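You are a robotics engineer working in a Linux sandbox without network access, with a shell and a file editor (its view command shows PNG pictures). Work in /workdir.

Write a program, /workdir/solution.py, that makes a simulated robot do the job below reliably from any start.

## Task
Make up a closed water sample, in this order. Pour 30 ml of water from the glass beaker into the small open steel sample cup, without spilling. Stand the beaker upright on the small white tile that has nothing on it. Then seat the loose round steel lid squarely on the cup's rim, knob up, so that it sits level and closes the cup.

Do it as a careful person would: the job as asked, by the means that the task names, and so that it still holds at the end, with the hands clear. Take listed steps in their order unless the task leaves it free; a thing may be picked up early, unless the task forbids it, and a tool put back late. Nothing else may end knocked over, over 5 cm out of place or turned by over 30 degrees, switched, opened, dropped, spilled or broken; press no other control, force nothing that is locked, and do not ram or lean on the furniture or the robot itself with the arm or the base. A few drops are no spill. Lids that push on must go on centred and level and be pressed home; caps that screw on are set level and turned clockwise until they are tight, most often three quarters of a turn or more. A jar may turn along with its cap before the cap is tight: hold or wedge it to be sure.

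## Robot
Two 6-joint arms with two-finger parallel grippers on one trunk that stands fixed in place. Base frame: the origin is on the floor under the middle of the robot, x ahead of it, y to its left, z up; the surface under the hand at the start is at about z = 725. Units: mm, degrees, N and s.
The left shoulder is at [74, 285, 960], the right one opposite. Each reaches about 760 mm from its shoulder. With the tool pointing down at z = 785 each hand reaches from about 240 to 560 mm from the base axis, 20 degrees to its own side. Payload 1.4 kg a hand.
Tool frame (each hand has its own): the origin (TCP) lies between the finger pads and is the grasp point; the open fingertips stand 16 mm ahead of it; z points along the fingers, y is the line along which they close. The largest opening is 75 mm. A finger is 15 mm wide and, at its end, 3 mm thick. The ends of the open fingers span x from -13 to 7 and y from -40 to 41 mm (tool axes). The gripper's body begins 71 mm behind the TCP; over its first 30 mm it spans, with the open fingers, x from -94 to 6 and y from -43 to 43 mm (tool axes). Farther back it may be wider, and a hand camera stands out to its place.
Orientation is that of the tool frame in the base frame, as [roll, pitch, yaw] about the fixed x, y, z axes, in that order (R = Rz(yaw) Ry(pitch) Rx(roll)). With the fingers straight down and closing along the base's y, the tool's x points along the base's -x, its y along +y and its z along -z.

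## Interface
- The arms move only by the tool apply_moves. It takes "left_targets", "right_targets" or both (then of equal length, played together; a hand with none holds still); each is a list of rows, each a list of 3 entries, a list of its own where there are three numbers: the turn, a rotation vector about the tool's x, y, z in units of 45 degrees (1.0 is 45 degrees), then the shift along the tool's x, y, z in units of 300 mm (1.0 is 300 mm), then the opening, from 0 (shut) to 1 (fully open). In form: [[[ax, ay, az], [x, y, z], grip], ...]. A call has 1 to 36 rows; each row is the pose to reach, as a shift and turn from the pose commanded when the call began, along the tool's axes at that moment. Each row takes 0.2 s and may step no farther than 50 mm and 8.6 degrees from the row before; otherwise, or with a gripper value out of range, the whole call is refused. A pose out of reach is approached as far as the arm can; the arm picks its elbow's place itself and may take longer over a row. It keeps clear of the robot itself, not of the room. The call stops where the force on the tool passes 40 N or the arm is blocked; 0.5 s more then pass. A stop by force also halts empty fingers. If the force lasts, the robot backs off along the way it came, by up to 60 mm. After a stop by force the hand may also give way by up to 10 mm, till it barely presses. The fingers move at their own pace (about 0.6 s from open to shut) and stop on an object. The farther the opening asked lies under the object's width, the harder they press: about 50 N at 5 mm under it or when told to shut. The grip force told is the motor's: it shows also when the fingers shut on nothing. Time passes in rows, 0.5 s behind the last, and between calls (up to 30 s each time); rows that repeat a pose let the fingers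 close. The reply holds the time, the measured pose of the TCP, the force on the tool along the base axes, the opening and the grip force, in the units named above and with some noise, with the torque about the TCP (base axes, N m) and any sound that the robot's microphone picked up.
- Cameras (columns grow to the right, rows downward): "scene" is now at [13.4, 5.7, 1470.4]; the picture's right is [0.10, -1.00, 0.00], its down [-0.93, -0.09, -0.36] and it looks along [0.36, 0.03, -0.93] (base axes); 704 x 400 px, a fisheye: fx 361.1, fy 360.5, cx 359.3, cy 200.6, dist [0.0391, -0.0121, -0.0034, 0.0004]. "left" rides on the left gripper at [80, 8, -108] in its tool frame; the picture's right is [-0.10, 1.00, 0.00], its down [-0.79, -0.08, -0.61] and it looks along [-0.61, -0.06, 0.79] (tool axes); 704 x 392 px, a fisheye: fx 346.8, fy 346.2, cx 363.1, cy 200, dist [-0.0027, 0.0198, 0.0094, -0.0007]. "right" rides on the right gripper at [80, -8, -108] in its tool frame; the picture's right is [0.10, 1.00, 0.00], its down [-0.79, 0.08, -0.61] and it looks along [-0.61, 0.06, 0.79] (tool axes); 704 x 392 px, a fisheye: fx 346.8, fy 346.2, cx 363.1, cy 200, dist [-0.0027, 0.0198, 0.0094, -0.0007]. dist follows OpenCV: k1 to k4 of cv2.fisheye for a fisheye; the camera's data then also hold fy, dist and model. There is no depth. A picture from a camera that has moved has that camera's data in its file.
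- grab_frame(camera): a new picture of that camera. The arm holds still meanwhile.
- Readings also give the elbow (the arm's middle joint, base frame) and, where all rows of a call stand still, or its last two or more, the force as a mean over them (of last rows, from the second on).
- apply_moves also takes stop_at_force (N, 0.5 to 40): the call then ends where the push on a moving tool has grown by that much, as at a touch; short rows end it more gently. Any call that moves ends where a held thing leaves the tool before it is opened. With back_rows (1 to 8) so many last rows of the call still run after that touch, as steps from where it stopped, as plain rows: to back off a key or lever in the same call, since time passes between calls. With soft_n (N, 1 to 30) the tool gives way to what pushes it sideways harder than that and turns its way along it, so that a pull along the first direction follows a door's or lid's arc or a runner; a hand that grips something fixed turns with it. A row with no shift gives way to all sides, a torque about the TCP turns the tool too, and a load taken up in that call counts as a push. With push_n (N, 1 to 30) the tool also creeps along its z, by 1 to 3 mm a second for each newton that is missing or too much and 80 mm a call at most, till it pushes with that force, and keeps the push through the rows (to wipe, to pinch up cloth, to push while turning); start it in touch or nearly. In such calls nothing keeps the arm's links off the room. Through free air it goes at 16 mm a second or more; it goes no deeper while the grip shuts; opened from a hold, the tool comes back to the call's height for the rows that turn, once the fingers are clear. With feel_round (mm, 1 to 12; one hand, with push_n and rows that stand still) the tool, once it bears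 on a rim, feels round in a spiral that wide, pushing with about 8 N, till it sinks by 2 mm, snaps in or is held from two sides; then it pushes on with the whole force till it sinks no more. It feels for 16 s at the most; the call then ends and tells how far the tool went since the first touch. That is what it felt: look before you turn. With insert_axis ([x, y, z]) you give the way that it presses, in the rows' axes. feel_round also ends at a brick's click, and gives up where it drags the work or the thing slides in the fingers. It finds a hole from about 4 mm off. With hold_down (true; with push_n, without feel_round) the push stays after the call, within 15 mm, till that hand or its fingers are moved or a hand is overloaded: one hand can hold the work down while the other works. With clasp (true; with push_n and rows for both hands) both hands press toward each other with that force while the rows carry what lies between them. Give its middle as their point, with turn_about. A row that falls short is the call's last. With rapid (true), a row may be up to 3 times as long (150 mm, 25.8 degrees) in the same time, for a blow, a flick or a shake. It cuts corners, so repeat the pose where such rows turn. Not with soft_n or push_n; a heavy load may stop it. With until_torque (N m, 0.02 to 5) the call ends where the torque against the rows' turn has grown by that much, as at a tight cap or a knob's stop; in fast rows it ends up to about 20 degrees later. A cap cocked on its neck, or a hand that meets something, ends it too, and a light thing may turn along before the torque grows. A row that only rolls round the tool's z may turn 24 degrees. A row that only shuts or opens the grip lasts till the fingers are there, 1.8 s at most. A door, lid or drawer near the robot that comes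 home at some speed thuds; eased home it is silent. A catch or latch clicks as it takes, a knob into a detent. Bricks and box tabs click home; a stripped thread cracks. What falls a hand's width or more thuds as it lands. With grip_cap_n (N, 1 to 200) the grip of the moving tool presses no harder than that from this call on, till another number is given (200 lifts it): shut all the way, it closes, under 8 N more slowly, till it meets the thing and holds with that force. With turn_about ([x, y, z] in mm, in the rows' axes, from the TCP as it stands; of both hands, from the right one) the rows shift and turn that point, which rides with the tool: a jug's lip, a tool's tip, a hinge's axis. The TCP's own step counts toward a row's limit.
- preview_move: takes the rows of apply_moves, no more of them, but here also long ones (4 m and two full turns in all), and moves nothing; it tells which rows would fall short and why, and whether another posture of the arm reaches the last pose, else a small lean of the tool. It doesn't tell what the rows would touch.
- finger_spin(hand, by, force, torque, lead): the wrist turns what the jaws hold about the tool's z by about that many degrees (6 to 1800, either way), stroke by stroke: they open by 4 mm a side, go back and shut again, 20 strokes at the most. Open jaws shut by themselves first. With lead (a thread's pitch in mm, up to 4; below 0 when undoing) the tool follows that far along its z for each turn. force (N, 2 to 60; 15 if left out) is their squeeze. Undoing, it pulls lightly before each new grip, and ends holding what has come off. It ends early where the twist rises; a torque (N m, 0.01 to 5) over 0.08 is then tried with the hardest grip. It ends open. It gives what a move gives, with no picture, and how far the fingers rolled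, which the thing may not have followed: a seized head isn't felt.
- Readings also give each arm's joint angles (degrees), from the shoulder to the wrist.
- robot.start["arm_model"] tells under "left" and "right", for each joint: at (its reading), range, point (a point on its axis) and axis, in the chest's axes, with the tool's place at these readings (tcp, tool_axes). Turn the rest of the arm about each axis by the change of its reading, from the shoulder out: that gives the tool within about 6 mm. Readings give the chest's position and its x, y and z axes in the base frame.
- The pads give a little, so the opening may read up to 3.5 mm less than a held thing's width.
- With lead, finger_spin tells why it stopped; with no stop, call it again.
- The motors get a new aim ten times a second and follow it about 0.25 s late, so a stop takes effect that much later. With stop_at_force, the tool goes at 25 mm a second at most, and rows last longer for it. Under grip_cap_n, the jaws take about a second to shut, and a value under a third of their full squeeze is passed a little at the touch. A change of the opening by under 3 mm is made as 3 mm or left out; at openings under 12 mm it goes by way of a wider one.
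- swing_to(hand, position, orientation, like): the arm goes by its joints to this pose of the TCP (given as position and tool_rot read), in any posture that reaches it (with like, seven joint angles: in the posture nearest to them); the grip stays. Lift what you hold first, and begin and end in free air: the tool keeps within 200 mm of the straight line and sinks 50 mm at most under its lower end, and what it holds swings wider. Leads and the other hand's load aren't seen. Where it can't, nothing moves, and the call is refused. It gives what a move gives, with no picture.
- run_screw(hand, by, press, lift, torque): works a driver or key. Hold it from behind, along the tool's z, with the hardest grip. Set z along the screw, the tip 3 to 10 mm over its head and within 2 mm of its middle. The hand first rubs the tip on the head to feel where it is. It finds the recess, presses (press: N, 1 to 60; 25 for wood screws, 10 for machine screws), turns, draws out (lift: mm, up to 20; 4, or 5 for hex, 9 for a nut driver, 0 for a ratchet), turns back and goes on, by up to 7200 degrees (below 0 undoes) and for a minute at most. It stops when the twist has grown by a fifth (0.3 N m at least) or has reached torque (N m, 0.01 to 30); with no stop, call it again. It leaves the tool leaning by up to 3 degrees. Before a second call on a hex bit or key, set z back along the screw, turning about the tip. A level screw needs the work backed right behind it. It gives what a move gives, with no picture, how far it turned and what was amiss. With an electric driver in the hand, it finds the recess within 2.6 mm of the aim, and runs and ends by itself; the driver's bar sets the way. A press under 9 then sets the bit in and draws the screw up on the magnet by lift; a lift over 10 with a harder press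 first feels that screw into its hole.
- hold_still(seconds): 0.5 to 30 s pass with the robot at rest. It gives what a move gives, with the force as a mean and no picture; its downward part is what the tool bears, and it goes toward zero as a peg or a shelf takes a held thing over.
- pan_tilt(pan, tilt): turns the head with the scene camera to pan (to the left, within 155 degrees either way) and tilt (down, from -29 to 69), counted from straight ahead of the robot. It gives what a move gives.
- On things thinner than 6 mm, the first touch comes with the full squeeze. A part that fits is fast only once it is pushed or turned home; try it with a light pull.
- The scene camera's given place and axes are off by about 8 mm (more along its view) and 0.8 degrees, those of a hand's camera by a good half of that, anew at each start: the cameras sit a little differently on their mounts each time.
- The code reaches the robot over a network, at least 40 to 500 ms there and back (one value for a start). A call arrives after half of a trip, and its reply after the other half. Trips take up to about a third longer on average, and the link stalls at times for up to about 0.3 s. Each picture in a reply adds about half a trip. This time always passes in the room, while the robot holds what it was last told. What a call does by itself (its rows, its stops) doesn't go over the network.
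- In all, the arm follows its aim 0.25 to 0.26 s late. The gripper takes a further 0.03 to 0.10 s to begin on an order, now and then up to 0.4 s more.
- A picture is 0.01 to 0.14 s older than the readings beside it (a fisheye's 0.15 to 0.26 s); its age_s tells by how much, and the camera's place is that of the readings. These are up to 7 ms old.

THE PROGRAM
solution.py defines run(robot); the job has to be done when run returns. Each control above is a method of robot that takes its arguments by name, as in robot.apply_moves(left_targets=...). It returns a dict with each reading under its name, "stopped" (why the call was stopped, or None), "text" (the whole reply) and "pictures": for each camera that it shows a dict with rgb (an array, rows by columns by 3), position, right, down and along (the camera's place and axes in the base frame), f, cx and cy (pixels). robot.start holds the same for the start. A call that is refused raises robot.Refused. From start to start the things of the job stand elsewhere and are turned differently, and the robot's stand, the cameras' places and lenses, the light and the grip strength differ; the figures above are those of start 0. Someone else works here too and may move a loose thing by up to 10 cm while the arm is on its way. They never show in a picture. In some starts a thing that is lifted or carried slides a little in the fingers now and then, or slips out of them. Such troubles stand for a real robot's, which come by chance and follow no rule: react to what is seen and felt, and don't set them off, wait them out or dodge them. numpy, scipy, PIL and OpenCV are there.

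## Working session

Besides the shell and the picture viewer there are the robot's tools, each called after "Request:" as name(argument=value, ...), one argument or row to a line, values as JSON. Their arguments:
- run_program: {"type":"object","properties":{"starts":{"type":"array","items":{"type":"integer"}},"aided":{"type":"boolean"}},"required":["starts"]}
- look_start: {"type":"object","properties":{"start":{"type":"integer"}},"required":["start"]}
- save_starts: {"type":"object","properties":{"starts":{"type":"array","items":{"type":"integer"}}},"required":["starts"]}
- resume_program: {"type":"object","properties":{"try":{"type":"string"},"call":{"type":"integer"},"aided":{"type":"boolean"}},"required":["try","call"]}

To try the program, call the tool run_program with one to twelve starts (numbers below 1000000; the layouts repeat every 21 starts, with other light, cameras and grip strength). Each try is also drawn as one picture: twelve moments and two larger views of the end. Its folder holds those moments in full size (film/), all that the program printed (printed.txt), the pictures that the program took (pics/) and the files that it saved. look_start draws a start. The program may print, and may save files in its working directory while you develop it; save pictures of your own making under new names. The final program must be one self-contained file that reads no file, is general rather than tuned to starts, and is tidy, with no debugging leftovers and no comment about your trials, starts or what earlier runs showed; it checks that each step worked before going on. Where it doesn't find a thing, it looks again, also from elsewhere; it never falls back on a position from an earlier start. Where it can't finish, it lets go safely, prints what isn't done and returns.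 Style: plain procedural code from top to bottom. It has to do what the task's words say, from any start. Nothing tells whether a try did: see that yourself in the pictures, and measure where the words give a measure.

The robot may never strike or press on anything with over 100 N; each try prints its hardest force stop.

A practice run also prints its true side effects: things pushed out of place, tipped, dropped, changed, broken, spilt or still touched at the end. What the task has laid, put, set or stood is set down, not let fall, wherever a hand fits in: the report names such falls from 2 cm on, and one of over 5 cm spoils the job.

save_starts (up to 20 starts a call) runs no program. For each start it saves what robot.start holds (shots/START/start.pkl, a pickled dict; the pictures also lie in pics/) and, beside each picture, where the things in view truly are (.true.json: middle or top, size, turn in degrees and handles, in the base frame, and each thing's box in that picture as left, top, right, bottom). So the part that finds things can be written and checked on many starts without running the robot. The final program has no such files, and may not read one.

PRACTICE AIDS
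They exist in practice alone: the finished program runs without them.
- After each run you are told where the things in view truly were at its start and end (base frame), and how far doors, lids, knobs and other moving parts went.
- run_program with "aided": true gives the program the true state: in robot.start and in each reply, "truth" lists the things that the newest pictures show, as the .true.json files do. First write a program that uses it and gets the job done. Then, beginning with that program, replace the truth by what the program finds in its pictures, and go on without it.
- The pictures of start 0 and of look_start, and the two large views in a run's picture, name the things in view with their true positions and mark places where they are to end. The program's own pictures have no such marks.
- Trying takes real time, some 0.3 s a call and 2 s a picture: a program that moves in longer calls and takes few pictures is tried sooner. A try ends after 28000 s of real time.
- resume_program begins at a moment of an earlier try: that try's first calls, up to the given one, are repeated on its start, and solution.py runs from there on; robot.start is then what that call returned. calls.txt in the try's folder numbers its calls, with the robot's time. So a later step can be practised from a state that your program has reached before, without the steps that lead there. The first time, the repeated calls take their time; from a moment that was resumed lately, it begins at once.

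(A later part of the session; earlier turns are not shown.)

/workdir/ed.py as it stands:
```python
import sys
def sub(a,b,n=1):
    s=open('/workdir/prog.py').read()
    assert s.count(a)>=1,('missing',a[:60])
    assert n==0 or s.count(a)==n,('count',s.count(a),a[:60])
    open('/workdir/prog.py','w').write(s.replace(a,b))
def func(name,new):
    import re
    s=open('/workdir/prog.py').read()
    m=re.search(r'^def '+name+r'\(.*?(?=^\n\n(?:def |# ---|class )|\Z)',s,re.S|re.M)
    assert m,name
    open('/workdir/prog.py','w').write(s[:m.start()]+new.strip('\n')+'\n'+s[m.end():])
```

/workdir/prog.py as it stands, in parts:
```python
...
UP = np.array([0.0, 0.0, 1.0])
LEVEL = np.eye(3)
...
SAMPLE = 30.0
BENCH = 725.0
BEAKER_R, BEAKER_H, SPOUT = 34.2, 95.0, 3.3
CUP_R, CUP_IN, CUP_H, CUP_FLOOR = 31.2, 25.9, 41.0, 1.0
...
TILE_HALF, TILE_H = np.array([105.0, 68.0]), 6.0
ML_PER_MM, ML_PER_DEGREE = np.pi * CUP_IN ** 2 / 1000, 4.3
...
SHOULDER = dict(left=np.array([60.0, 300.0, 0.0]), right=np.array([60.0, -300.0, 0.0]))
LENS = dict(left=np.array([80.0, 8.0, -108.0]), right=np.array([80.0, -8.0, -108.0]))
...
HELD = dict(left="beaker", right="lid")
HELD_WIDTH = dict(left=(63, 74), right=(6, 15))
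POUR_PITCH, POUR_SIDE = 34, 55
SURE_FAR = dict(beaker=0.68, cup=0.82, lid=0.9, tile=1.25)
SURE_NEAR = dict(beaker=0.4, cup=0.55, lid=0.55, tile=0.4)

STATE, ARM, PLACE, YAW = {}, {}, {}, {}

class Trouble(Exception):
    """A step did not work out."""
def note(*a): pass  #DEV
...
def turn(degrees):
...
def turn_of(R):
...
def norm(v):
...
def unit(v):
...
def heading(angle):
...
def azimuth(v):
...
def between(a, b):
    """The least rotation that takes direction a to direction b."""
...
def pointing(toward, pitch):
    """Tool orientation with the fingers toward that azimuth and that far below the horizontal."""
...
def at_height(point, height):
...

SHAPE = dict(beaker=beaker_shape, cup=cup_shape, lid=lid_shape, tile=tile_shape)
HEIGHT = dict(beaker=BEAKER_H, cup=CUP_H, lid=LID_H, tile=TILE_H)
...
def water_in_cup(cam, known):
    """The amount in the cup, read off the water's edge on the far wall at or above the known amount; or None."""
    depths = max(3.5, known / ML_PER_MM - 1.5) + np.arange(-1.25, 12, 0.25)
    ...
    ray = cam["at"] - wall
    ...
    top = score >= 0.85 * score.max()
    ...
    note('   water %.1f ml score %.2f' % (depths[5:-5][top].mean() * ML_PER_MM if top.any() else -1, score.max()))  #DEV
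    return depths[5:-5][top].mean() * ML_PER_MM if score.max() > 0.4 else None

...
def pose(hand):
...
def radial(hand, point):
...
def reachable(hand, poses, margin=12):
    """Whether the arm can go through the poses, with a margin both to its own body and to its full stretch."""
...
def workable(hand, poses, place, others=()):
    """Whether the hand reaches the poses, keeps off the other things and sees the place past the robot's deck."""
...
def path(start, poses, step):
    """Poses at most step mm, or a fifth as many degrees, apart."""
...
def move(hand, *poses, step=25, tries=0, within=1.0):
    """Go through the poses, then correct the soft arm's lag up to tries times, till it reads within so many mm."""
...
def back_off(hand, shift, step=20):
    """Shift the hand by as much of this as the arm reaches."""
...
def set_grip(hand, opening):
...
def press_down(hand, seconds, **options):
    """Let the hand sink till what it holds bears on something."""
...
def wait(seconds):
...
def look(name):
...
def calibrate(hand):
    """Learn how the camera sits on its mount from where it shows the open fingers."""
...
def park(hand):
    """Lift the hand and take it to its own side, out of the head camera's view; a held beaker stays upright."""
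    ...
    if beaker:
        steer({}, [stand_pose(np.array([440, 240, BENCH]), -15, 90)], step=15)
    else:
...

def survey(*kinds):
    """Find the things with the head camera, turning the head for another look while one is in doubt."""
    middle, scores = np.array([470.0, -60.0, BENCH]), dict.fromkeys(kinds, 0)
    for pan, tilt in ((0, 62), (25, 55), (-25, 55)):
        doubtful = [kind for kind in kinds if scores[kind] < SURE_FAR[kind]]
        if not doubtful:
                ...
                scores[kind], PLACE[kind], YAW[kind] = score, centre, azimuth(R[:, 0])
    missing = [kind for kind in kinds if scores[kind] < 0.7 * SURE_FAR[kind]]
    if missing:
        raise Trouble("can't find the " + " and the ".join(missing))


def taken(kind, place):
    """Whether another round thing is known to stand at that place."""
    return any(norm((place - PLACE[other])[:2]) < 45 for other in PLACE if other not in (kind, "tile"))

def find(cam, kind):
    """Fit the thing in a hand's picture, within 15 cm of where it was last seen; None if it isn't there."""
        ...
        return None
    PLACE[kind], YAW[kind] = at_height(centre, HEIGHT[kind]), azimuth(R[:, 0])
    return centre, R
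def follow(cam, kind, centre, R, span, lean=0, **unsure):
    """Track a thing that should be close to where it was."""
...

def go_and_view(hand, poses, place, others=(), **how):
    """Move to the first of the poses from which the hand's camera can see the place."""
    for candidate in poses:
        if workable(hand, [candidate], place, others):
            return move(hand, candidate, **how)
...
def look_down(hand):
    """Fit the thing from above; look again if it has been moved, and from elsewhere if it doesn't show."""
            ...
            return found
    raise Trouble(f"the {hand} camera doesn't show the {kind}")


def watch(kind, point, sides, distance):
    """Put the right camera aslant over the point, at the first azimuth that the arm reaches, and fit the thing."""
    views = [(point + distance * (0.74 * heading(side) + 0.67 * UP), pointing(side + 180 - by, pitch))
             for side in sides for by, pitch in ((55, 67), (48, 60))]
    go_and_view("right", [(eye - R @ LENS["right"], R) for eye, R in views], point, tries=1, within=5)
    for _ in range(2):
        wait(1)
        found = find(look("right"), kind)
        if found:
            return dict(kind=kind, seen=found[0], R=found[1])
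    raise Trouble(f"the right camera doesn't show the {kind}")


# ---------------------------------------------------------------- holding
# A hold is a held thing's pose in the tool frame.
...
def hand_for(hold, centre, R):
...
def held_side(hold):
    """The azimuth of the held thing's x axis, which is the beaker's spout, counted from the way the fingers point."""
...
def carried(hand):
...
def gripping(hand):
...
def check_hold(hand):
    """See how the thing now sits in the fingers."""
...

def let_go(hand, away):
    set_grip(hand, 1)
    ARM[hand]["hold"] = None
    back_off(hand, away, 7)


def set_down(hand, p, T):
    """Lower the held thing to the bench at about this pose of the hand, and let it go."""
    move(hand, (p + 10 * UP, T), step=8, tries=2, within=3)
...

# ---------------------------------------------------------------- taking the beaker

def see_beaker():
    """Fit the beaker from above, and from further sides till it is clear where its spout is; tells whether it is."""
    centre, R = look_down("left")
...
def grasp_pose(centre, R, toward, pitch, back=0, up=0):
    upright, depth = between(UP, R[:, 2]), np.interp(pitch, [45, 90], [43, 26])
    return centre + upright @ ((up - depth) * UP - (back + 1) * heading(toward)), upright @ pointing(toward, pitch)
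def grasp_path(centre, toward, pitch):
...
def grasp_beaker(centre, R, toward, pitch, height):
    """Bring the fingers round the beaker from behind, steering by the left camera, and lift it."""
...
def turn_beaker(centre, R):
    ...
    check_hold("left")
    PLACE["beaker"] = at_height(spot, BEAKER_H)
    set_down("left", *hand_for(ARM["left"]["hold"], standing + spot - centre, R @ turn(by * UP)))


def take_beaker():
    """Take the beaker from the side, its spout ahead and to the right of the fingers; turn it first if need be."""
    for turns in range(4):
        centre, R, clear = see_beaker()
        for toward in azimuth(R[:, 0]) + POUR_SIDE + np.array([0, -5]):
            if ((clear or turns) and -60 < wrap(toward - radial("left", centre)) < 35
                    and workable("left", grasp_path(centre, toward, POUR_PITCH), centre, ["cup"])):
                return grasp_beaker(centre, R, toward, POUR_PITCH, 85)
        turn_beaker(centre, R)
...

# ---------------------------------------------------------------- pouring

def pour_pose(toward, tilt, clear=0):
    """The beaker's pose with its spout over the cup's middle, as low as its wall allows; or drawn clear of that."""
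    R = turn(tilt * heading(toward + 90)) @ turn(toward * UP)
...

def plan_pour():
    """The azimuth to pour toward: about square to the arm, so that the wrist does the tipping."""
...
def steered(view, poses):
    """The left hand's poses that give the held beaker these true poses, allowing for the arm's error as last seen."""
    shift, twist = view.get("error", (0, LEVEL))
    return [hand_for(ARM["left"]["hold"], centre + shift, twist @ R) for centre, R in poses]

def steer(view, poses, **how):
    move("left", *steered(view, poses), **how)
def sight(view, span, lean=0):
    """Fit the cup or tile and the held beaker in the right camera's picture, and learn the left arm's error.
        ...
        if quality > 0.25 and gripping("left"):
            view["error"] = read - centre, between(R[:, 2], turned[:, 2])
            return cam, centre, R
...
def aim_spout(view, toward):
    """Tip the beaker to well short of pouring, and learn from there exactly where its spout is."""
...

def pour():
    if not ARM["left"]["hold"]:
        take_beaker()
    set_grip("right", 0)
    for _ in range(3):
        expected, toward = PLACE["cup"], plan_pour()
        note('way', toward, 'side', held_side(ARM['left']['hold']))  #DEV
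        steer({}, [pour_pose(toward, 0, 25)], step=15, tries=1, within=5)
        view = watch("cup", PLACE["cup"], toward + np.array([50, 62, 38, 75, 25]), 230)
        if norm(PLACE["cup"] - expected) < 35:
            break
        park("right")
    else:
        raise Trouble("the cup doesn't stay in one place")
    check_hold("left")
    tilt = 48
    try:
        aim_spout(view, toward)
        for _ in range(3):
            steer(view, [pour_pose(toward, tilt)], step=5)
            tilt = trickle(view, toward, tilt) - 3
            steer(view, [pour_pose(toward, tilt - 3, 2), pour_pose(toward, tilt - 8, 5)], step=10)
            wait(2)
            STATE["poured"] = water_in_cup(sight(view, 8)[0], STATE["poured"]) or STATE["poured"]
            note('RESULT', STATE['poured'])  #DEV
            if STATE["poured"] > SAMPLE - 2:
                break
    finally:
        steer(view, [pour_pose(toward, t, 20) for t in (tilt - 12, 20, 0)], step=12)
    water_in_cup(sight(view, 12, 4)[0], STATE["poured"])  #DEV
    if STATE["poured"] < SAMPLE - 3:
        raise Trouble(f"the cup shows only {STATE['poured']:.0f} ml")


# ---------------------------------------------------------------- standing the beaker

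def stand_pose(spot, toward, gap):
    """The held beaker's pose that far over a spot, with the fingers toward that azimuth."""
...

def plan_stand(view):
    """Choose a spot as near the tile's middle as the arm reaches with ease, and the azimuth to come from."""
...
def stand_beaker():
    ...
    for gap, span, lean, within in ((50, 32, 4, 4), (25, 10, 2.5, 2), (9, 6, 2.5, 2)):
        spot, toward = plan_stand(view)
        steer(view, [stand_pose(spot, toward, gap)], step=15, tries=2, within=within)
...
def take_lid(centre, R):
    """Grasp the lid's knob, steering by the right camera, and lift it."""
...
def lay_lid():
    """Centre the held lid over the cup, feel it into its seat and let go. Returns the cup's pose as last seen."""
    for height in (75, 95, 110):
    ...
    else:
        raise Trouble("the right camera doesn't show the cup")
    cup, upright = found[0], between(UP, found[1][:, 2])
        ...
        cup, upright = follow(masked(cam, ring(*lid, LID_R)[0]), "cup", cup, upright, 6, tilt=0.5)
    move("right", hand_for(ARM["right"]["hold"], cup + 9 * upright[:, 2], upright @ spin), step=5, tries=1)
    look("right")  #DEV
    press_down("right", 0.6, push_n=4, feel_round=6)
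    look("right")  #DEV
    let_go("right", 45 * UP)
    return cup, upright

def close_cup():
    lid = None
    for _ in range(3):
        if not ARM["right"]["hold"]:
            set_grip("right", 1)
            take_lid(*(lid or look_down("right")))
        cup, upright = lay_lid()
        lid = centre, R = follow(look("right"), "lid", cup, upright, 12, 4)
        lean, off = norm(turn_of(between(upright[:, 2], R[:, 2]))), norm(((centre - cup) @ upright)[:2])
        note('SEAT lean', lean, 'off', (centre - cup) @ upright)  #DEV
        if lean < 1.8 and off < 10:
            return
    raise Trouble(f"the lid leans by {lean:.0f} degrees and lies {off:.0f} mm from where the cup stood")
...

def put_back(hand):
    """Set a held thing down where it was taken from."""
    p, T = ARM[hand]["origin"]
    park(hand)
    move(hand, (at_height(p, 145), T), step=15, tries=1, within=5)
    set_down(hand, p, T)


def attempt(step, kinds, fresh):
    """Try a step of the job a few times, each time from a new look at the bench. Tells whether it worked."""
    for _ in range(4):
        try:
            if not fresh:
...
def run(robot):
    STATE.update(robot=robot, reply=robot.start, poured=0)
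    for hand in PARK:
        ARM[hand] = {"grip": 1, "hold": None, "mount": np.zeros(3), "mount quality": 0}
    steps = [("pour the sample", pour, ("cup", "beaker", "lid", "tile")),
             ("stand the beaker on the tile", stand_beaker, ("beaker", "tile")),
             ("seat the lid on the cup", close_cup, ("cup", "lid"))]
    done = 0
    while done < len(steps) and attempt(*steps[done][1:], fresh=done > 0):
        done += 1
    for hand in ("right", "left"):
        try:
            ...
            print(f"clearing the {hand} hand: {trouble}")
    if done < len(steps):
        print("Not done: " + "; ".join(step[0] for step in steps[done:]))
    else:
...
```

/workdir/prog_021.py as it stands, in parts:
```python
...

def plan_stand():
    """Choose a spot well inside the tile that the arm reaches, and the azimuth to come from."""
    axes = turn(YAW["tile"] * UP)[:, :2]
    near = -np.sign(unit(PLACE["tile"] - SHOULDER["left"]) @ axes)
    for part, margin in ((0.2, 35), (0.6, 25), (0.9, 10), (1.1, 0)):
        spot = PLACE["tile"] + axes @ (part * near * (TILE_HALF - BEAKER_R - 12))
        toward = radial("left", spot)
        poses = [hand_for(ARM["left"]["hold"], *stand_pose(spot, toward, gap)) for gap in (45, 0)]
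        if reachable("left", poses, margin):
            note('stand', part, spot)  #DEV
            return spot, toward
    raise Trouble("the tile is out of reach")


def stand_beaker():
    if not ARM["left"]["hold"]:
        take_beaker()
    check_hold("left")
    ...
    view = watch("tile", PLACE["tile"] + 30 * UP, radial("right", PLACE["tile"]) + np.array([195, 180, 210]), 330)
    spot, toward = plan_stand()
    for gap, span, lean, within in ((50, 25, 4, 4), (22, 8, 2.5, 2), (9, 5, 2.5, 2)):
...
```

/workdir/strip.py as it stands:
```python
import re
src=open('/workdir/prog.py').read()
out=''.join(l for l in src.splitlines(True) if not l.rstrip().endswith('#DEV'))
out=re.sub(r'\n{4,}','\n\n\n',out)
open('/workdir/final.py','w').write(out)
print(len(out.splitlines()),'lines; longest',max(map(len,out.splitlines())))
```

```bash
cd /workdir; cat runs/026_start15/out.txt; cp solution.py exp_pour3.py; cp wrap.py solution.py
```

```text
f offsets [-95, -80, -65, -50, -35, -20, -5, 10, 25]
p25 side  -90:  .   .   .   .   .   .   .   .   . 
p25 side  -70:  .   .  20  10   .   .   .   .   . 
p25 side  -55:  .   .  10   .   .   .   .   .   . 
p25 side  -35:  .   .   .   .   .   .   .   .   . 
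p25 side  -15:  .   .   .   .   .   .   .   .   . 
p25 side    5:  .   .  20  10  20  10   .   .   . 
p25 side   25:  .   .  40  30  10   .   .   .   . 
p25 side   45:  .   .   .   .   .   .   .   .   . 
p25 side   65:  .   .   .   .   .   .   .   .   . 
p25 side   90:  .   .   .   .   .   .   .   .   . 
p34 side  -90:  .   .  10   .   .   .   .   .   . 
p34 side  -70:  .   .  10   .   .   .   .   .   . 
p34 side  -55:  .  20  10   .   .   .   .   .   . 
p34 side  -35:  .  10   .   .   .   .   .   .   . 
p34 side  -15:  .   .   .   .   .   .   .   .   . 
p34 side    5:  .   .   .   .  10  10   .   .   . 
p34 side   25:  .   .   .  20  10   .   .   .   . 
p34 side   45:  .   .   .   .   .   .   .   .   . 
p34 side   65:  .   .   .   .   .   .   .   .   . 
p34 side   90:  .   .   .   .   .   .   .   .   . 
p48 side  -90:  .  10   .   .   .   .   .   .   . 
p48 side  -70:  .  10   .   .   .   .   .   .   . 
p48 side  -55:  .   .   .   .   .   .   .   .   . 
p48 side  -35:  .   .   .   .   .   .   .   .   . 
p48 side  -15:  .   .   .   .   .  10   .   .   . 
p48 side    5:  .   .   .   .   .   .   .   .   . 
p48 side   25:  .   .   .   .   .   .   .   .   . 
p48 side   45:  .   .   .   .   .   .   .   .   . 
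p48 side   65:  .   .   .   .   .   .   .   .   . 
p48 side   90:  .   .   .   .   .   .   .   .   . 
760 168.75
790 168.75
820 168.75
850 168.75
880 86.25
910 86.25
940 86.25
```

```bash
cd /workdir; for d in runs/021_start{5,2,12} runs/022_start{9,12,16,11,8}; do echo $d $(grep -E "water" $d/notes.txt | awk '{printf "%s/%s ", $2, $5}' | sed 's/0\././g' ) | cut -c6-700; done; python3 t_vol.py 021_start5 021_start2 022_start9 022_start16 022_start11 022_start8 022_start12 2>&1 | cut -c1-70
```

```text
021_start5 29.5/.01 29.5/.05 -1.0/-.01 -1.0/-.01 -1.0/-.00 -1.0/-.00 21.3/.04 2.5/.09 24.5/.05 22.9/.05 21.3/.02 21.1/.03 7.6/.11 8.2/.74 12.4/.89 14.2/.88 16.1/.69 2.3/.84 25.0/.81 26.3/.72 26.6/.69 26.6/.72 26.6/.72 26.6/.73 26.9/.74 26.6/.69 26.6/.75 26.9/.75 27.1/.74 26.9/.74 26.6/.79 26.9/.72 28.2/.59 29.5/.69 29.2/.66
021_start2 -1.0/-.03 29.5/.01 29.5/.02 29.5/.06 29.5/.05 28.2/.07 29.2/.06 29.5/.05 29.5/.01 29.2/.04 29.0/.07 29.2/.11 7.4/.40 9.0/.72 14.5/.62 18.2/.83 22.9/.72 22.7/.86 24.2/.82 26.3/.57 27.7/.82 27.9/.78 28.7/.89 3.6/.78 3.8/.69
021_start12 -1.0/-.00 29.5/.04 29.5/.00 -1.0/-.02 29.5/.02 -1.0/-.02 -1.0/-.03 -1.0/-.03 -1.0/-.05 -1.0/-.01 24.0/.05 25.0/.12 12.9/.47 14.5/.67 17.1/.56 2.5/.64 21.3/.65 24.2/.47 24.8/.66 25.6/.61 26.3/.61 28.5/.72 29.8/.47 3.6/.45
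022_start9 -1.0/-.05 25.3/.02 -1.0/-.01 -1.0/-.02 25.3/.04 -1.0/-.01 -1.0/-.06 -1.0/-.07 -1.0/-.04 -1.0/-.05 -1.0/-.04 7.4/.58 8.7/.60 12.1/.84 21.9/.59 24.5/.58 24.8/.59 24.8/.57 25.0/.59 25.3/.59 25.0/.58 25.0/.59 25.0/.56 24.5/.53 25.6/.44 26.6/.45 29.2/.52 28.7/.58 28.5/.44
022_start12 29.5/.01 29.5/.03 29.0/.03 29.2/.03 -1.0/-.01 -1.0/-.00 -1.0/-.01 -1.0/-.03 21.6/.03 25.6/.01 27.9/.04 11.3/.59 12.6/.68 19.5/.72 22.7/.71 21.9/.68 23.4/.68 25.0/.63 28.5/.73 29.0/.51 31.1/.39
022_start16 29.2/.04 29.5/.06 22.4/.07 22.1/.07 22.4/.08 22.1/.03 22.4/.08 22.4/.12 21.9/.08 2.8/.05 29.5/.07 7.6/.68 9.0/.65 15.3/.84 17.4/.88 18.7/.89 2.0/.89 23.4/.89 25.3/.90 24.8/.85 28.7/.86 29.0/.80 29.0/.74
022_start11 27.7/.07 27.7/.04 27.9/.11 28.7/.14 28.7/.13 28.2/.17 27.4/.11 29.2/.08 29.0/.09 22.7/.07 9.5/.59 12.9/.81 15.5/.74 17.9/.84 18.7/.85 22.9/.85 25.3/.82 25.3/.87 25.8/.88 28.5/.82 29.5/.72 3.3/.70
022_start8 26.3/.06 29.2/.05 29.0/.05 27.1/.04 28.5/.05 25.6/.01 29.0/.03 -1.0/-.00 29.5/.03 28.7/.10 7.6/.62 15.3/.47 15.0/.63 22.7/.75 27.7/.67 27.9/.71 27.7/.70 27.9/.69 27.7/.68 27.7/.71 28.5/.55 3.8/.66 3.3/.56
021.5#10 q 0.49 h 29.25 score 0.48 [1. 1. 0.] [(np.float32(0.48), np.f
021.5#11 q 0.43 h 28.75 score 0.35 [2. 5. 0.] [(np.float32(0.35), np.f
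021.5#19 q 0.43 h 31.0 score 0.36 [0. 1. 0.] [(np.float32(0.33), np.fl
021.5#21 q 0.38 h 29.25 score 0.37 [2. 4. 0.] [(np.float32(0.37), np.f
021.5#59 q 0.39 h 22.25 score 0.40 [ 2. -1.  0.] [(np.float32(0.4), np
021.2#10 q 0.40 h 37.25 score 0.28 [-2.  2.  0.] [(np.float32(0.28), n
021.2#12 q 0.39 h 33.25 score 0.45 [-1.  4.  0.] [(np.float32(0.44), n
021.2#40 q 0.35 h 23.0 score 0.45 [2. 1. 0.] [(np.float32(0.43), np.fl
022.9#12 q 0.50 h 36.75 score 0.39 [0. 1. 0.] [(np.float32(0.39), np.f
022.9#13 q 0.52 h 37.5 score 0.59 [0. 4. 0.] [(np.float32(0.59), np.fl
022.9#21 q 0.41 h 38.25 score 0.51 [1. 0. 0.] [(np.float32(0.48), np.f
022.9#23 q 0.43 h 38.0 score 0.46 [3. 3. 0.] [(np.float32(0.46), np.fl
022.9#57 q 0.41 h 29.0 score 0.52 [1. 1. 0.] [(np.float32(0.51), np.fl
022.9#67 q 0.45 h 31.0 score 0.53 [6. 1. 0.] [(np.float32(0.5), np.flo
022.16#13 q 0.52 h 34.5 score 0.45 [ 0. -1.  0.] [(np.float32(0.45), n
022.16#14 q 0.48 h 34.0 score 0.51 [-1. -6.  0.] [(np.float32(0.51), n
022.16#22 q 0.44 h 34.25 score 0.55 [1. 0. 0.] [(np.float32(0.54), np.
022.16#24 q 0.41 h 36.25 score 0.37 [ 6. -2.  0.] [(np.float32(0.35), 
022.16#52 q 0.47 h 27.0 score 0.37 [1. 4. 0.] [(np.float32(0.37), np.f
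022.11#10 q 0.56 h 35.75 score 0.36 [-4. -4.  0.] [(np.float32(0.36), 
022.11#11 q 0.58 h 36.5 score 0.50 [ 2. -5.  0.] [(np.float32(0.49), n
022.11#19 q 0.48 h 22.5 score 0.57 [-3. -1.  0.] [(np.float32(0.57), n
022.11#21 q 0.47 h 38.0 score 0.48 [-1.  2.  0.] [(np.float32(0.45), n
022.11#48 q 0.44 h 29.25 score 0.36 [-2. -1.  0.] [(np.float32(0.35), 
022.8#25 q 0.41 h 30.25 score 0.48 [-4.  0.  0.] [(np.float32(0.47), n
022.8#26 q 0.45 h 29.25 score 0.32 [ 3. -1.  0.] [(np.float32(0.32), n
022.8#34 q 0.41 h 16.0 score 0.34 [-6.  6.  0.] [(np.float32(0.33), np
022.8#36 q 0.42 h 28.5 score 0.44 [-1.  2.  0.] [(np.float32(0.42), np
022.8#64 q 0.45 h 18.75 score 0.15 [ 1. -6.  0.] [(np.float32(0.15), n
022.12#13 q 0.50 h 35.75 score 0.45 [ 1. -2.  0.] [(np.float32(0.44), 
022.12#14 q 0.43 h 35.5 score 0.45 [0. 0. 0.] [(np.float32(0.44), np.f
022.12#25 q 0.43 h 36.25 score 0.43 [ 3. -2.  0.] [(np.float32(0.41), 
022.12#27 q 0.48 h 37.5 score 0.48 [-6. -3.  0.] [(np.float32(0.48), n
022.12#53 q 0.39 h 26.0 score 0.27 [-6. -2.  0.] [(np.float32(0.26), n
022.12#58 q 0.43 h 27.75 score 0.42 [-3.  6.  0.] [(np.float32(0.4), n
022.12#63 q 0.44 h 26.75 score 0.35 [-6.  6.  0.] [(np.float32(0.33), 
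022.12#68 q 0.41 h 26.0 score 0.45 [-4.  5.  0.] [(np.float32(0.44), n
```

```bash
cd /workdir; cat runs/02[12]*/notes.txt | grep "follow tile" | awk '{print $NF}' | sort | head -3; cp prog.py prog_022.py; python3 - <<'E'
import sys; sys.path.insert(0,'/workdir')
from ed import *
sub("SURE_NEAR = dict(beaker=0.4, cup=0.55, lid=0.55, tile=0.4)","SURE_NEAR = dict(beaker=0.4, cup=0.55, lid=0.55, tile=0.8)")
sub("STATE, ARM, PLACE, YAW = {}, {}, {}, {}","STATE, ARM, PLACE, YAW, LOST = {}, {}, {}, {}, set()")
sub("if score.max() > 0.4 else None","if score.max() > 0.3 else None")
sub("steer({}, [stand_pose(np.array([440, 240, BENCH]), -15, 90)], step=15)","steer([stand_pose(np.array([440, 240, BENCH]), -15, 90)], step=15)")
sub('''def survey(*kinds):
    """Find the things with the head camera, turning the head for another look while one is in doubt."""
    middle, scores = np.array([470.0, -60.0, BENCH]), dict.fromkeys(kinds, 0)
''','''def survey():
    """Find the lost things with the head camera, turning the head for another look while one is in doubt."""
    middle, scores = np.array([470.0, -60.0, BENCH]), {kind: 0 for kind in ("cup", "beaker", "lid", "tile") if kind in LOST}
''')
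sub('''    middle, scores = np.array([470.0, -60.0, BENCH]), {kind: 0 for kind in ("cup", "beaker", "lid", "tile") if kind in LOST}
''','''    middle, scores = np.array([470.0, -60.0, BENCH]), {kind: 0 for kind in SHAPE if kind in LOST}
''')
sub("SHAPE = dict(beaker=beaker_shape, cup=cup_shape, lid=lid_shape, tile=tile_shape)","SHAPE = dict(cup=cup_shape, beaker=beaker_shape, lid=lid_shape, tile=tile_shape)")
sub("doubtful = [kind for kind in kinds if scores[kind] < SURE_FAR[kind]]","doubtful = [kind for kind in scores if scores[kind] < SURE_FAR[kind]]")
sub('''    missing = [kind for kind in kinds if scores[kind] < 0.7 * SURE_FAR[kind]]
    if missing:
        raise Trouble("can't find the " + " and the ".join(missing))
''','''    LOST.difference_update(kind for kind in scores if scores[kind] > 0.7 * SURE_FAR[kind])
    if LOST:
        raise Trouble("can't find the " + " and the ".join(sorted(LOST)))


def lost(kind):
    LOST.add(kind)
    return Trouble(f"the hand's camera doesn't show the {kind}")


def resting(kind, point):
    """The place of a thing that rests under that point: on the bench, or the lid on the cup."""
    on_cup = kind == "lid" and norm((point - PLACE["cup"])[:2]) < 30
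    return at_height(point, HEIGHT[kind] + CUP_H * on_cup)
''')
sub("PLACE[kind], YAW[kind] = at_height(centre, HEIGHT[kind]), azimuth(R[:, 0])","PLACE[kind], YAW[kind] = resting(kind, centre), azimuth(R[:, 0])")
sub('''    """Whether another round thing is known to stand at that place."""
    return any(norm((place - PLACE[other])[:2]) < 45 for other in PLACE if other not in (kind, "tile"))''',
'''    """Whether another round thing is known to stand at that place."""
    return any(norm((place - PLACE[other])[:2]) < 45 for other in PLACE if other not in (kind, "tile"))''')
sub('''    raise Trouble(f"the {hand} camera doesn't show the {kind}")''','''    raise lost(kind)''')
func('watch','''
def watch(kind, point, sides, distance):
    """Put the right camera aslant over the point, at the first of the azimuths that shows the thing, and fit it."""
    views = [(point + distance * (0.74 * heading(side) + 0.67 * UP), pointing(side + 180 - by, pitch))
             for side in sides for by, pitch in ((55, 67), (48, 60))]
    for first in (0, 2, 4):
        poses = [(eye - R @ LENS["right"], R) for eye, R in views[first:] + views[:first]]
        go_and_view("right", poses, point, tries=1, within=5)
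        wait(1)
        found = find(look("right"), kind)
        if found:
            return dict(kind=kind, seen=found[0], R=found[1])
    raise lost(kind)
''')
sub('''def go_and_view(hand, poses, place, others=(), **how):''','''def go_and_view(hand, poses, place, **how):''')
sub("if workable(hand, [candidate], place, others):","if workable(hand, [candidate], place):")
func('let_go','''
def let_go(hand, away):
    if ARM[hand]["hold"]:
        PLACE[HELD[hand]] = resting(HELD[hand], carried(hand)[0])
    ARM[hand]["hold"] = None
    set_grip(hand, 1)
    back_off(hand, away, 7)
''')
sub('''    PLACE["beaker"] = at_height(spot, BEAKER_H)
    set_down''','''    set_down''')
sub("np.interp(pitch, [45, 90], [43, 26])","np.interp(pitch, [REACH_PITCH, POUR_PITCH, 45, 90], [22, 43, 43, 26])")
sub("POUR_PITCH, POUR_SIDE = 34, 55","POUR_PITCH, POUR_SIDE, REACH_PITCH = 34, 55, 25")
sub('''

# ---------------------------------------------------------------- pouring
''','''

def retake_beaker():
    """Take the beaker with the fingers as near to level as will do, which lets the arm reach farthest."""
    centre, R, _ = see_beaker()
    for pitch in (REACH_PITCH, POUR_PITCH, 60):
        for toward in radial("left", centre) + np.array([0, -25, -50, 25]):
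            if workable("left", grasp_path(centre, toward, pitch), centre, ["cup"]):
                return grasp_beaker(centre, R, toward, pitch, 85)
    raise Trouble("no grasp of the beaker is within reach")


# ---------------------------------------------------------------- pouring
''')
func('plan_pour','''
def plan_pour(ways, margins):
    """The first azimuth to pour toward that leaves the arm a margin, and how far clear of the cup that takes."""
    for margin, clear in margins:
        for toward in ways:
            poses = [pour_pose(toward, *stage) for stage in ((0, 25), (40, 25), (55, clear), (73, clear))]
            if reachable("left", steered(poses), margin):
                note('way', toward, 'margin', margin, 'clear', clear, 'side', held_side(ARM['left']['hold']))  #DEV
                return toward, clear
    raise Trouble("the cup is out of reach for pouring")
''')
func('steered','''
def steered(poses):
    """The left hand's poses that give the held beaker these true poses, allowing for the arm's error as last seen."""
    shift, twist = STATE["error"]
    return [hand_for(ARM["left"]["hold"], centre + shift, twist @ R) for centre, R in poses]
''')
func('steer','''
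def steer(poses, **how):
    move("left", *steered(poses), **how)
''')
sub('shift, twist = view.get("error", (0, LEVEL))','shift, twist = STATE["error"]')
sub('view["error"] = read - centre','STATE["error"] = read - centre')
sub('steer(view, ','steer(',0)
func('trickle','''
def trickle(view, toward, clear, tilt):
    """Tip the beaker little by little, slower as the cup fills, till the sample is about to be full.

    Each step takes out only a part of the spout's offset, since the soft arm overshoots a full correction.
    """
    step = astray = 0
    while astray < 10 and tilt < (84 if STATE["poured"] else 76):
        cam, centre, R = sight(view, 4)
        before, seen = STATE["poured"], water_in_cup(cam, STATE["poured"])
        poured = STATE["poured"] = seen or before + ML_PER_DEGREE * step * (before > 0)
        goal, tipped = pour_pose(toward, tilt, clear)
        offset, twist, gain = centre - goal, turn_of(R @ tipped.T), max(poured - before, 0)
        note('TILT', tilt, 'poured', poured, 'lip off', offset, twist)  #DEV
        if poured + gain > SAMPLE - 1:
            return tilt
        astray = 0 if norm(offset) < 9 and norm(twist) < 3 else astray + 1
        step = 0 if astray else np.clip(0.1 + 0.06 * (SAMPLE - poured) - 0.2 * gain, 0, 1.5)
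        tilt += step
        goal, tipped = pour_pose(toward, tilt, clear)
        steer([(goal + 0.6 * offset, turn(0.7 * twist) @ tipped)], step=5)
    raise Trouble("the spout doesn't stay over the cup" if astray else "the cup doesn't fill")
''')
func('pour','''
def pour():
    if not ARM["left"]["hold"]:
        take_beaker()
    set_grip("right", 0)
    for _ in range(3):
        expected, ways = PLACE["cup"], radial("left", PLACE["cup"]) + np.array([-85, -75, -95, -105, -65])
        toward, _ = plan_pour(ways, ((40, 0), (20, 0), (20, 6), (20, 11), (10, 11), (0, 11)))
        steer([pour_pose(toward, 0, 25)], step=15, tries=1, within=5)
        view = watch("cup", PLACE["cup"], toward + np.array([50, 62, 38, 75, 25]), 230)
        if norm(PLACE["cup"] - expected) < 35:
            break
        park("right")
    else:
        raise Trouble("the cup doesn't stay in one place")
    check_hold("left")
    tilt = 48
    try:
        aim_spout(view, toward)
        toward, clear = plan_pour(toward + np.array([0, -12, 12]), ((6, 0), (6, 6), (6, 11), (0, 14)))
        for _ in range(3):
            steer([pour_pose(toward, tilt, clear)], step=5)
            tilt = trickle(view, toward, clear, tilt) - 3
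            steer([pour_pose(toward, tilt - 3, clear + 2), pour_pose(toward, tilt - 8, clear + 5)], step=10)
            wait(2)
            STATE["poured"] = water_in_cup(sight(view, 8)[0], STATE["poured"]) or STATE["poured"]
            note('RESULT', STATE['poured'])  #DEV
            if STATE["poured"] > SAMPLE - 2:
                break
    finally:
        steer([pour_pose(toward, t, 20) for t in (tilt - 12, 20, 0)], step=12)
    water_in_cup(sight(view, 12, 4)[0], STATE["poured"])  #DEV
    if STATE["poured"] < SAMPLE - 3:
        raise Trouble(f"the cup shows only {STATE['poured']:.0f} ml")
''')
func('plan_stand','''
def plan_stand():
    """Choose a spot as near the tile's middle as the arm reaches with ease, and the azimuth to come from.

    With the tile out of reach the beaker is put back, to be taken anew in a grasp that reaches farther.
    """
    axes = turn(YAW["tile"] * UP)[:, :2]
    near = -np.sign(unit(PLACE["tile"] - SHOULDER["left"]) @ axes)
    for part, margin in ((0.1, 30), (0.3, 25), (0.5, 20), (0.65, 16), (0.8, 12)):
        spot = PLACE["tile"] + axes @ (part * near * (TILE_HALF - BEAKER_R))
        toward = radial("left", spot)
        if reachable("left", steered([stand_pose(spot, toward, gap) for gap in (25, 0)]), margin):
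            note('stand', part, spot)  #DEV
            return spot, toward
    put_back("left")
    raise Trouble("the tile is out of reach")
''')
sub('''        take_beaker()
    check_hold("left")
    set_grip("right", 0)
    p, T = pose("right")
    if norm(p - pose("left")[0]) < 300:
        back_off("right", 50 * UP - 50 * heading(radial("right", p) + 45))
    view = watch("tile", PLACE["tile"] + 30 * UP, radial("right", PLACE["tile"]) + np.array([195, 180, 210]), 330)
''','''        retake_beaker()
    park("left")
    check_hold("left")
    set_grip("right", 0)
    sides = radial("right", PLACE["tile"]) + np.array([195, 180, 210])
    view = watch("tile", PLACE["tile"] + 30 * (UP + heading(sides[0])), sides, 330)
''')
sub("spot, toward = plan_stand(view)","spot, toward = plan_stand()")
sub('''        raise Trouble("the right camera doesn't show the cup")''','''        raise lost("cup")''')
sub('''    move("right", hand_for(ARM["right"]["hold"], cup + 9 * upright[:, 2], upright @ spin), step=5, tries=1)
    look("right")  #DEV
    press_down("right", 0.6, push_n=4, feel_round=6)
    look("right")  #DEV
''','''    for up in (10, 5):
        goal = hand_for(ARM["right"]["hold"], cup + up * upright[:, 2], upright @ spin)
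        move("right", goal, step=3, tries=3, within=0.8)
        look("right")  #DEV
''')
sub('''"""Centre the held lid over the cup, feel it into its seat and let go. Returns the cup's pose as last seen."""''',
    '''"""Centre the held lid over the cup, lower it into the mouth and let go. Returns the cup's pose as last seen."""''')
func('close_cup','''
def close_cup():
    if not ARM["right"]["hold"]:
        set_grip("right", 1)
        take_lid(*look_down("right"))
    cup, upright = lay_lid()
    centre, R = follow(look("right"), "lid", cup, upright, 12, 4)
    lean, off = norm(turn_of(between(upright[:, 2], R[:, 2]))), norm(((centre - cup) @ upright)[:2])
    note('SEAT lean', lean, 'off', (centre - cup) @ upright)  #DEV
    if lean > 2.2 or off > 8:
        raise Trouble(f"the lid leans by {lean:.0f} degrees and lies {off:.0f} mm off the cup's middle")
''')
func('regroup','''
def regroup():
    """Clear the hands away, with what they still hold, and look over the bench for the things that are lost."""
    for hand in ("right", "left"):
        if ARM[hand]["grip"] == 0 and not gripping(hand):
            let_go(hand, 0)
        park(hand)
        if not ARM[hand]["hold"]:
            calibrate(hand)
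    survey()
''')
func('put_back','PLACEHOLDER = 0')
sub('PLACEHOLDER = 0\n\n\n','')
sub('''

# ---------------------------------------------------------------- taking the beaker
''','''

def put_back(hand):
    """Set a held thing down where it was taken from."""
    p, T = ARM[hand]["origin"]
    park(hand)
    move(hand, (at_height(p, 145), T), step=15, tries=1, within=5)
    set_down(hand, p, T)


# ---------------------------------------------------------------- taking the beaker
''')
func('attempt','''
def attempt(step):
    """Try a step of the job a few times, regrouping after each trouble. Tells whether it worked."""
    for retry in range(5):
        try:
            if retry or LOST:
                regroup()
            step()
            return True
        except (Trouble, STATE["robot"].Refused) as trouble:
            print(f"{step.__name__}: {trouble}")
            note('TROUBLE', trouble)  #DEV
    return False
''')
sub('''    STATE.update(robot=robot, reply=robot.start, poured=0)
''','''    STATE.update(robot=robot, reply=robot.start, poured=0, error=(0, LEVEL))
    PLACE.clear()
    LOST.update(SHAPE)
''')
sub('''    steps = [("pour the sample", pour, ("cup", "beaker", "lid", "tile")),
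             ("stand the beaker on the tile", stand_beaker, ("beaker", "tile")),
             ("seat the lid on the cup", close_cup, ("cup", "lid"))]
    done = 0
    while done < len(steps) and attempt(*steps[done][1:], fresh=done > 0):
        done += 1
''','''    steps = [(pour, "pour the sample"), (stand_beaker, "stand the beaker on the tile"),
             (close_cup, "seat the lid on the cup")]
    while steps and attempt(steps[0][0]):
        steps.pop(0)
''')
sub('''    if done < len(steps):
        print("Not done: " + "; ".join(step[0] for step in steps[done:]))''','''    if steps:
        print("Not done: " + "; ".join(words for _, words in steps))''')
E
python3 -c "import prog"; python3 strip.py; python3 -m pyflakes prog.py 2>&1 | head; awk '/^def stand_beaker/,/^# ---/' prog.py; tail -62 prog.py
```

```text
0.59
0.63
0.64
1043 lines; longest 120
python3.13: No module named pyflakes
def stand_beaker():
    if not ARM["left"]["hold"]:
        retake_beaker()
    park("left")
    check_hold("left")
    set_grip("right", 0)
    sides = radial("right", PLACE["tile"]) + np.array([195, 180, 210])
    view = watch("tile", PLACE["tile"] + 30 * (UP + heading(sides[0])), sides, 330)
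    for gap, span, lean, within in ((50, 32, 4, 4), (25, 10, 2.5, 2), (9, 6, 2.5, 2)):
        spot, toward = plan_stand()
        steer([stand_pose(spot, toward, gap)], step=15, tries=2, within=within)
        _, centre, R = sight(view, span, lean)
        note('   spot off', centre - stand_pose(spot, toward, gap)[0])  #DEV
    for _ in range(3):
        press_down("left", 2.5, push_n=3)
        _, centre, R = sight(view, 6)
        if centre[2] < PLACE["tile"][2] + BEAKER_H + 7:
            break
    else:
        raise Trouble("the beaker doesn't come down on the tile")
    let_go("left", 20 * UP - 55 * heading(toward))
    park("left")
    cam = look("right")
    view["seen"], _ = follow(cam, "tile", view["seen"], view["R"], 6, tilt=0.01)
    cam = levelled(cam, view["seen"], view["R"], PLACE["tile"])
    PLACE["beaker"], _ = follow(cam, "beaker", centre, between(R[:, 2], UP) @ R, 12)
    if (np.abs((PLACE["beaker"] - PLACE["tile"]) @ turn(YAW["tile"] * UP))[:2] > TILE_HALF - BEAKER_R).any():
        raise Trouble("the beaker stands over the tile's edge")


# ---------------------------------------------------------------- the lid


def close_cup():
    if not ARM["right"]["hold"]:
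        set_grip("right", 1)
        take_lid(*look_down("right"))
    cup, upright = lay_lid()
    centre, R = follow(look("right"), "lid", cup, upright, 12, 4)
    lean, off = norm(turn_of(between(upright[:, 2], R[:, 2]))), norm(((centre - cup) @ upright)[:2])
    note('SEAT lean', lean, 'off', (centre - cup) @ upright)  #DEV
    if lean > 2.2 or off > 8:
        raise Trouble(f"the lid leans by {lean:.0f} degrees and lies {off:.0f} mm off the cup's middle")


# ---------------------------------------------------------------- the job

def regroup():
    """Clear the hands away, with what they still hold, and look over the bench for the things that are lost."""
    for hand in ("right", "left"):
        if ARM[hand]["grip"] == 0 and not gripping(hand):
            let_go(hand, 0)
        park(hand)
        if not ARM[hand]["hold"]:
            calibrate(hand)
    survey()


def attempt(step):
    """Try a step of the job a few times, regrouping after each trouble. Tells whether it worked."""
    for retry in range(5):
        try:
            if retry or LOST:
                regroup()
            step()
            return True
        except (Trouble, STATE["robot"].Refused) as trouble:
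            print(f"{step.__name__}: {trouble}")
            note('TROUBLE', trouble)  #DEV
    return False


def run(robot):
    STATE.update(robot=robot, reply=robot.start, poured=0, error=(0, LEVEL))
    PLACE.clear()
    LOST.update(SHAPE)
    for hand in PARK:
        ARM[hand] = {"grip": 1, "hold": None, "mount": np.zeros(3), "mount quality": 0}
    steps = [(pour, "pour the sample"), (stand_beaker, "stand the beaker on the tile"),
             (close_cup, "seat the lid on the cup")]
    while steps and attempt(steps[0][0]):
        steps.pop(0)
    for hand in ("right", "left"):
        try:
            if ARM[hand]["hold"] and gripping(hand):
                put_back(hand)
            park(hand)
        except (Trouble, robot.Refused) as trouble:
            print(f"clearing the {hand} hand: {trouble}")
    if steps:
        print("Not done: " + "; ".join(words for _, words in steps))
    else:
        print(f"Done: {STATE['poured']:.0f} ml in the closed cup, the beaker on the tile.")
```

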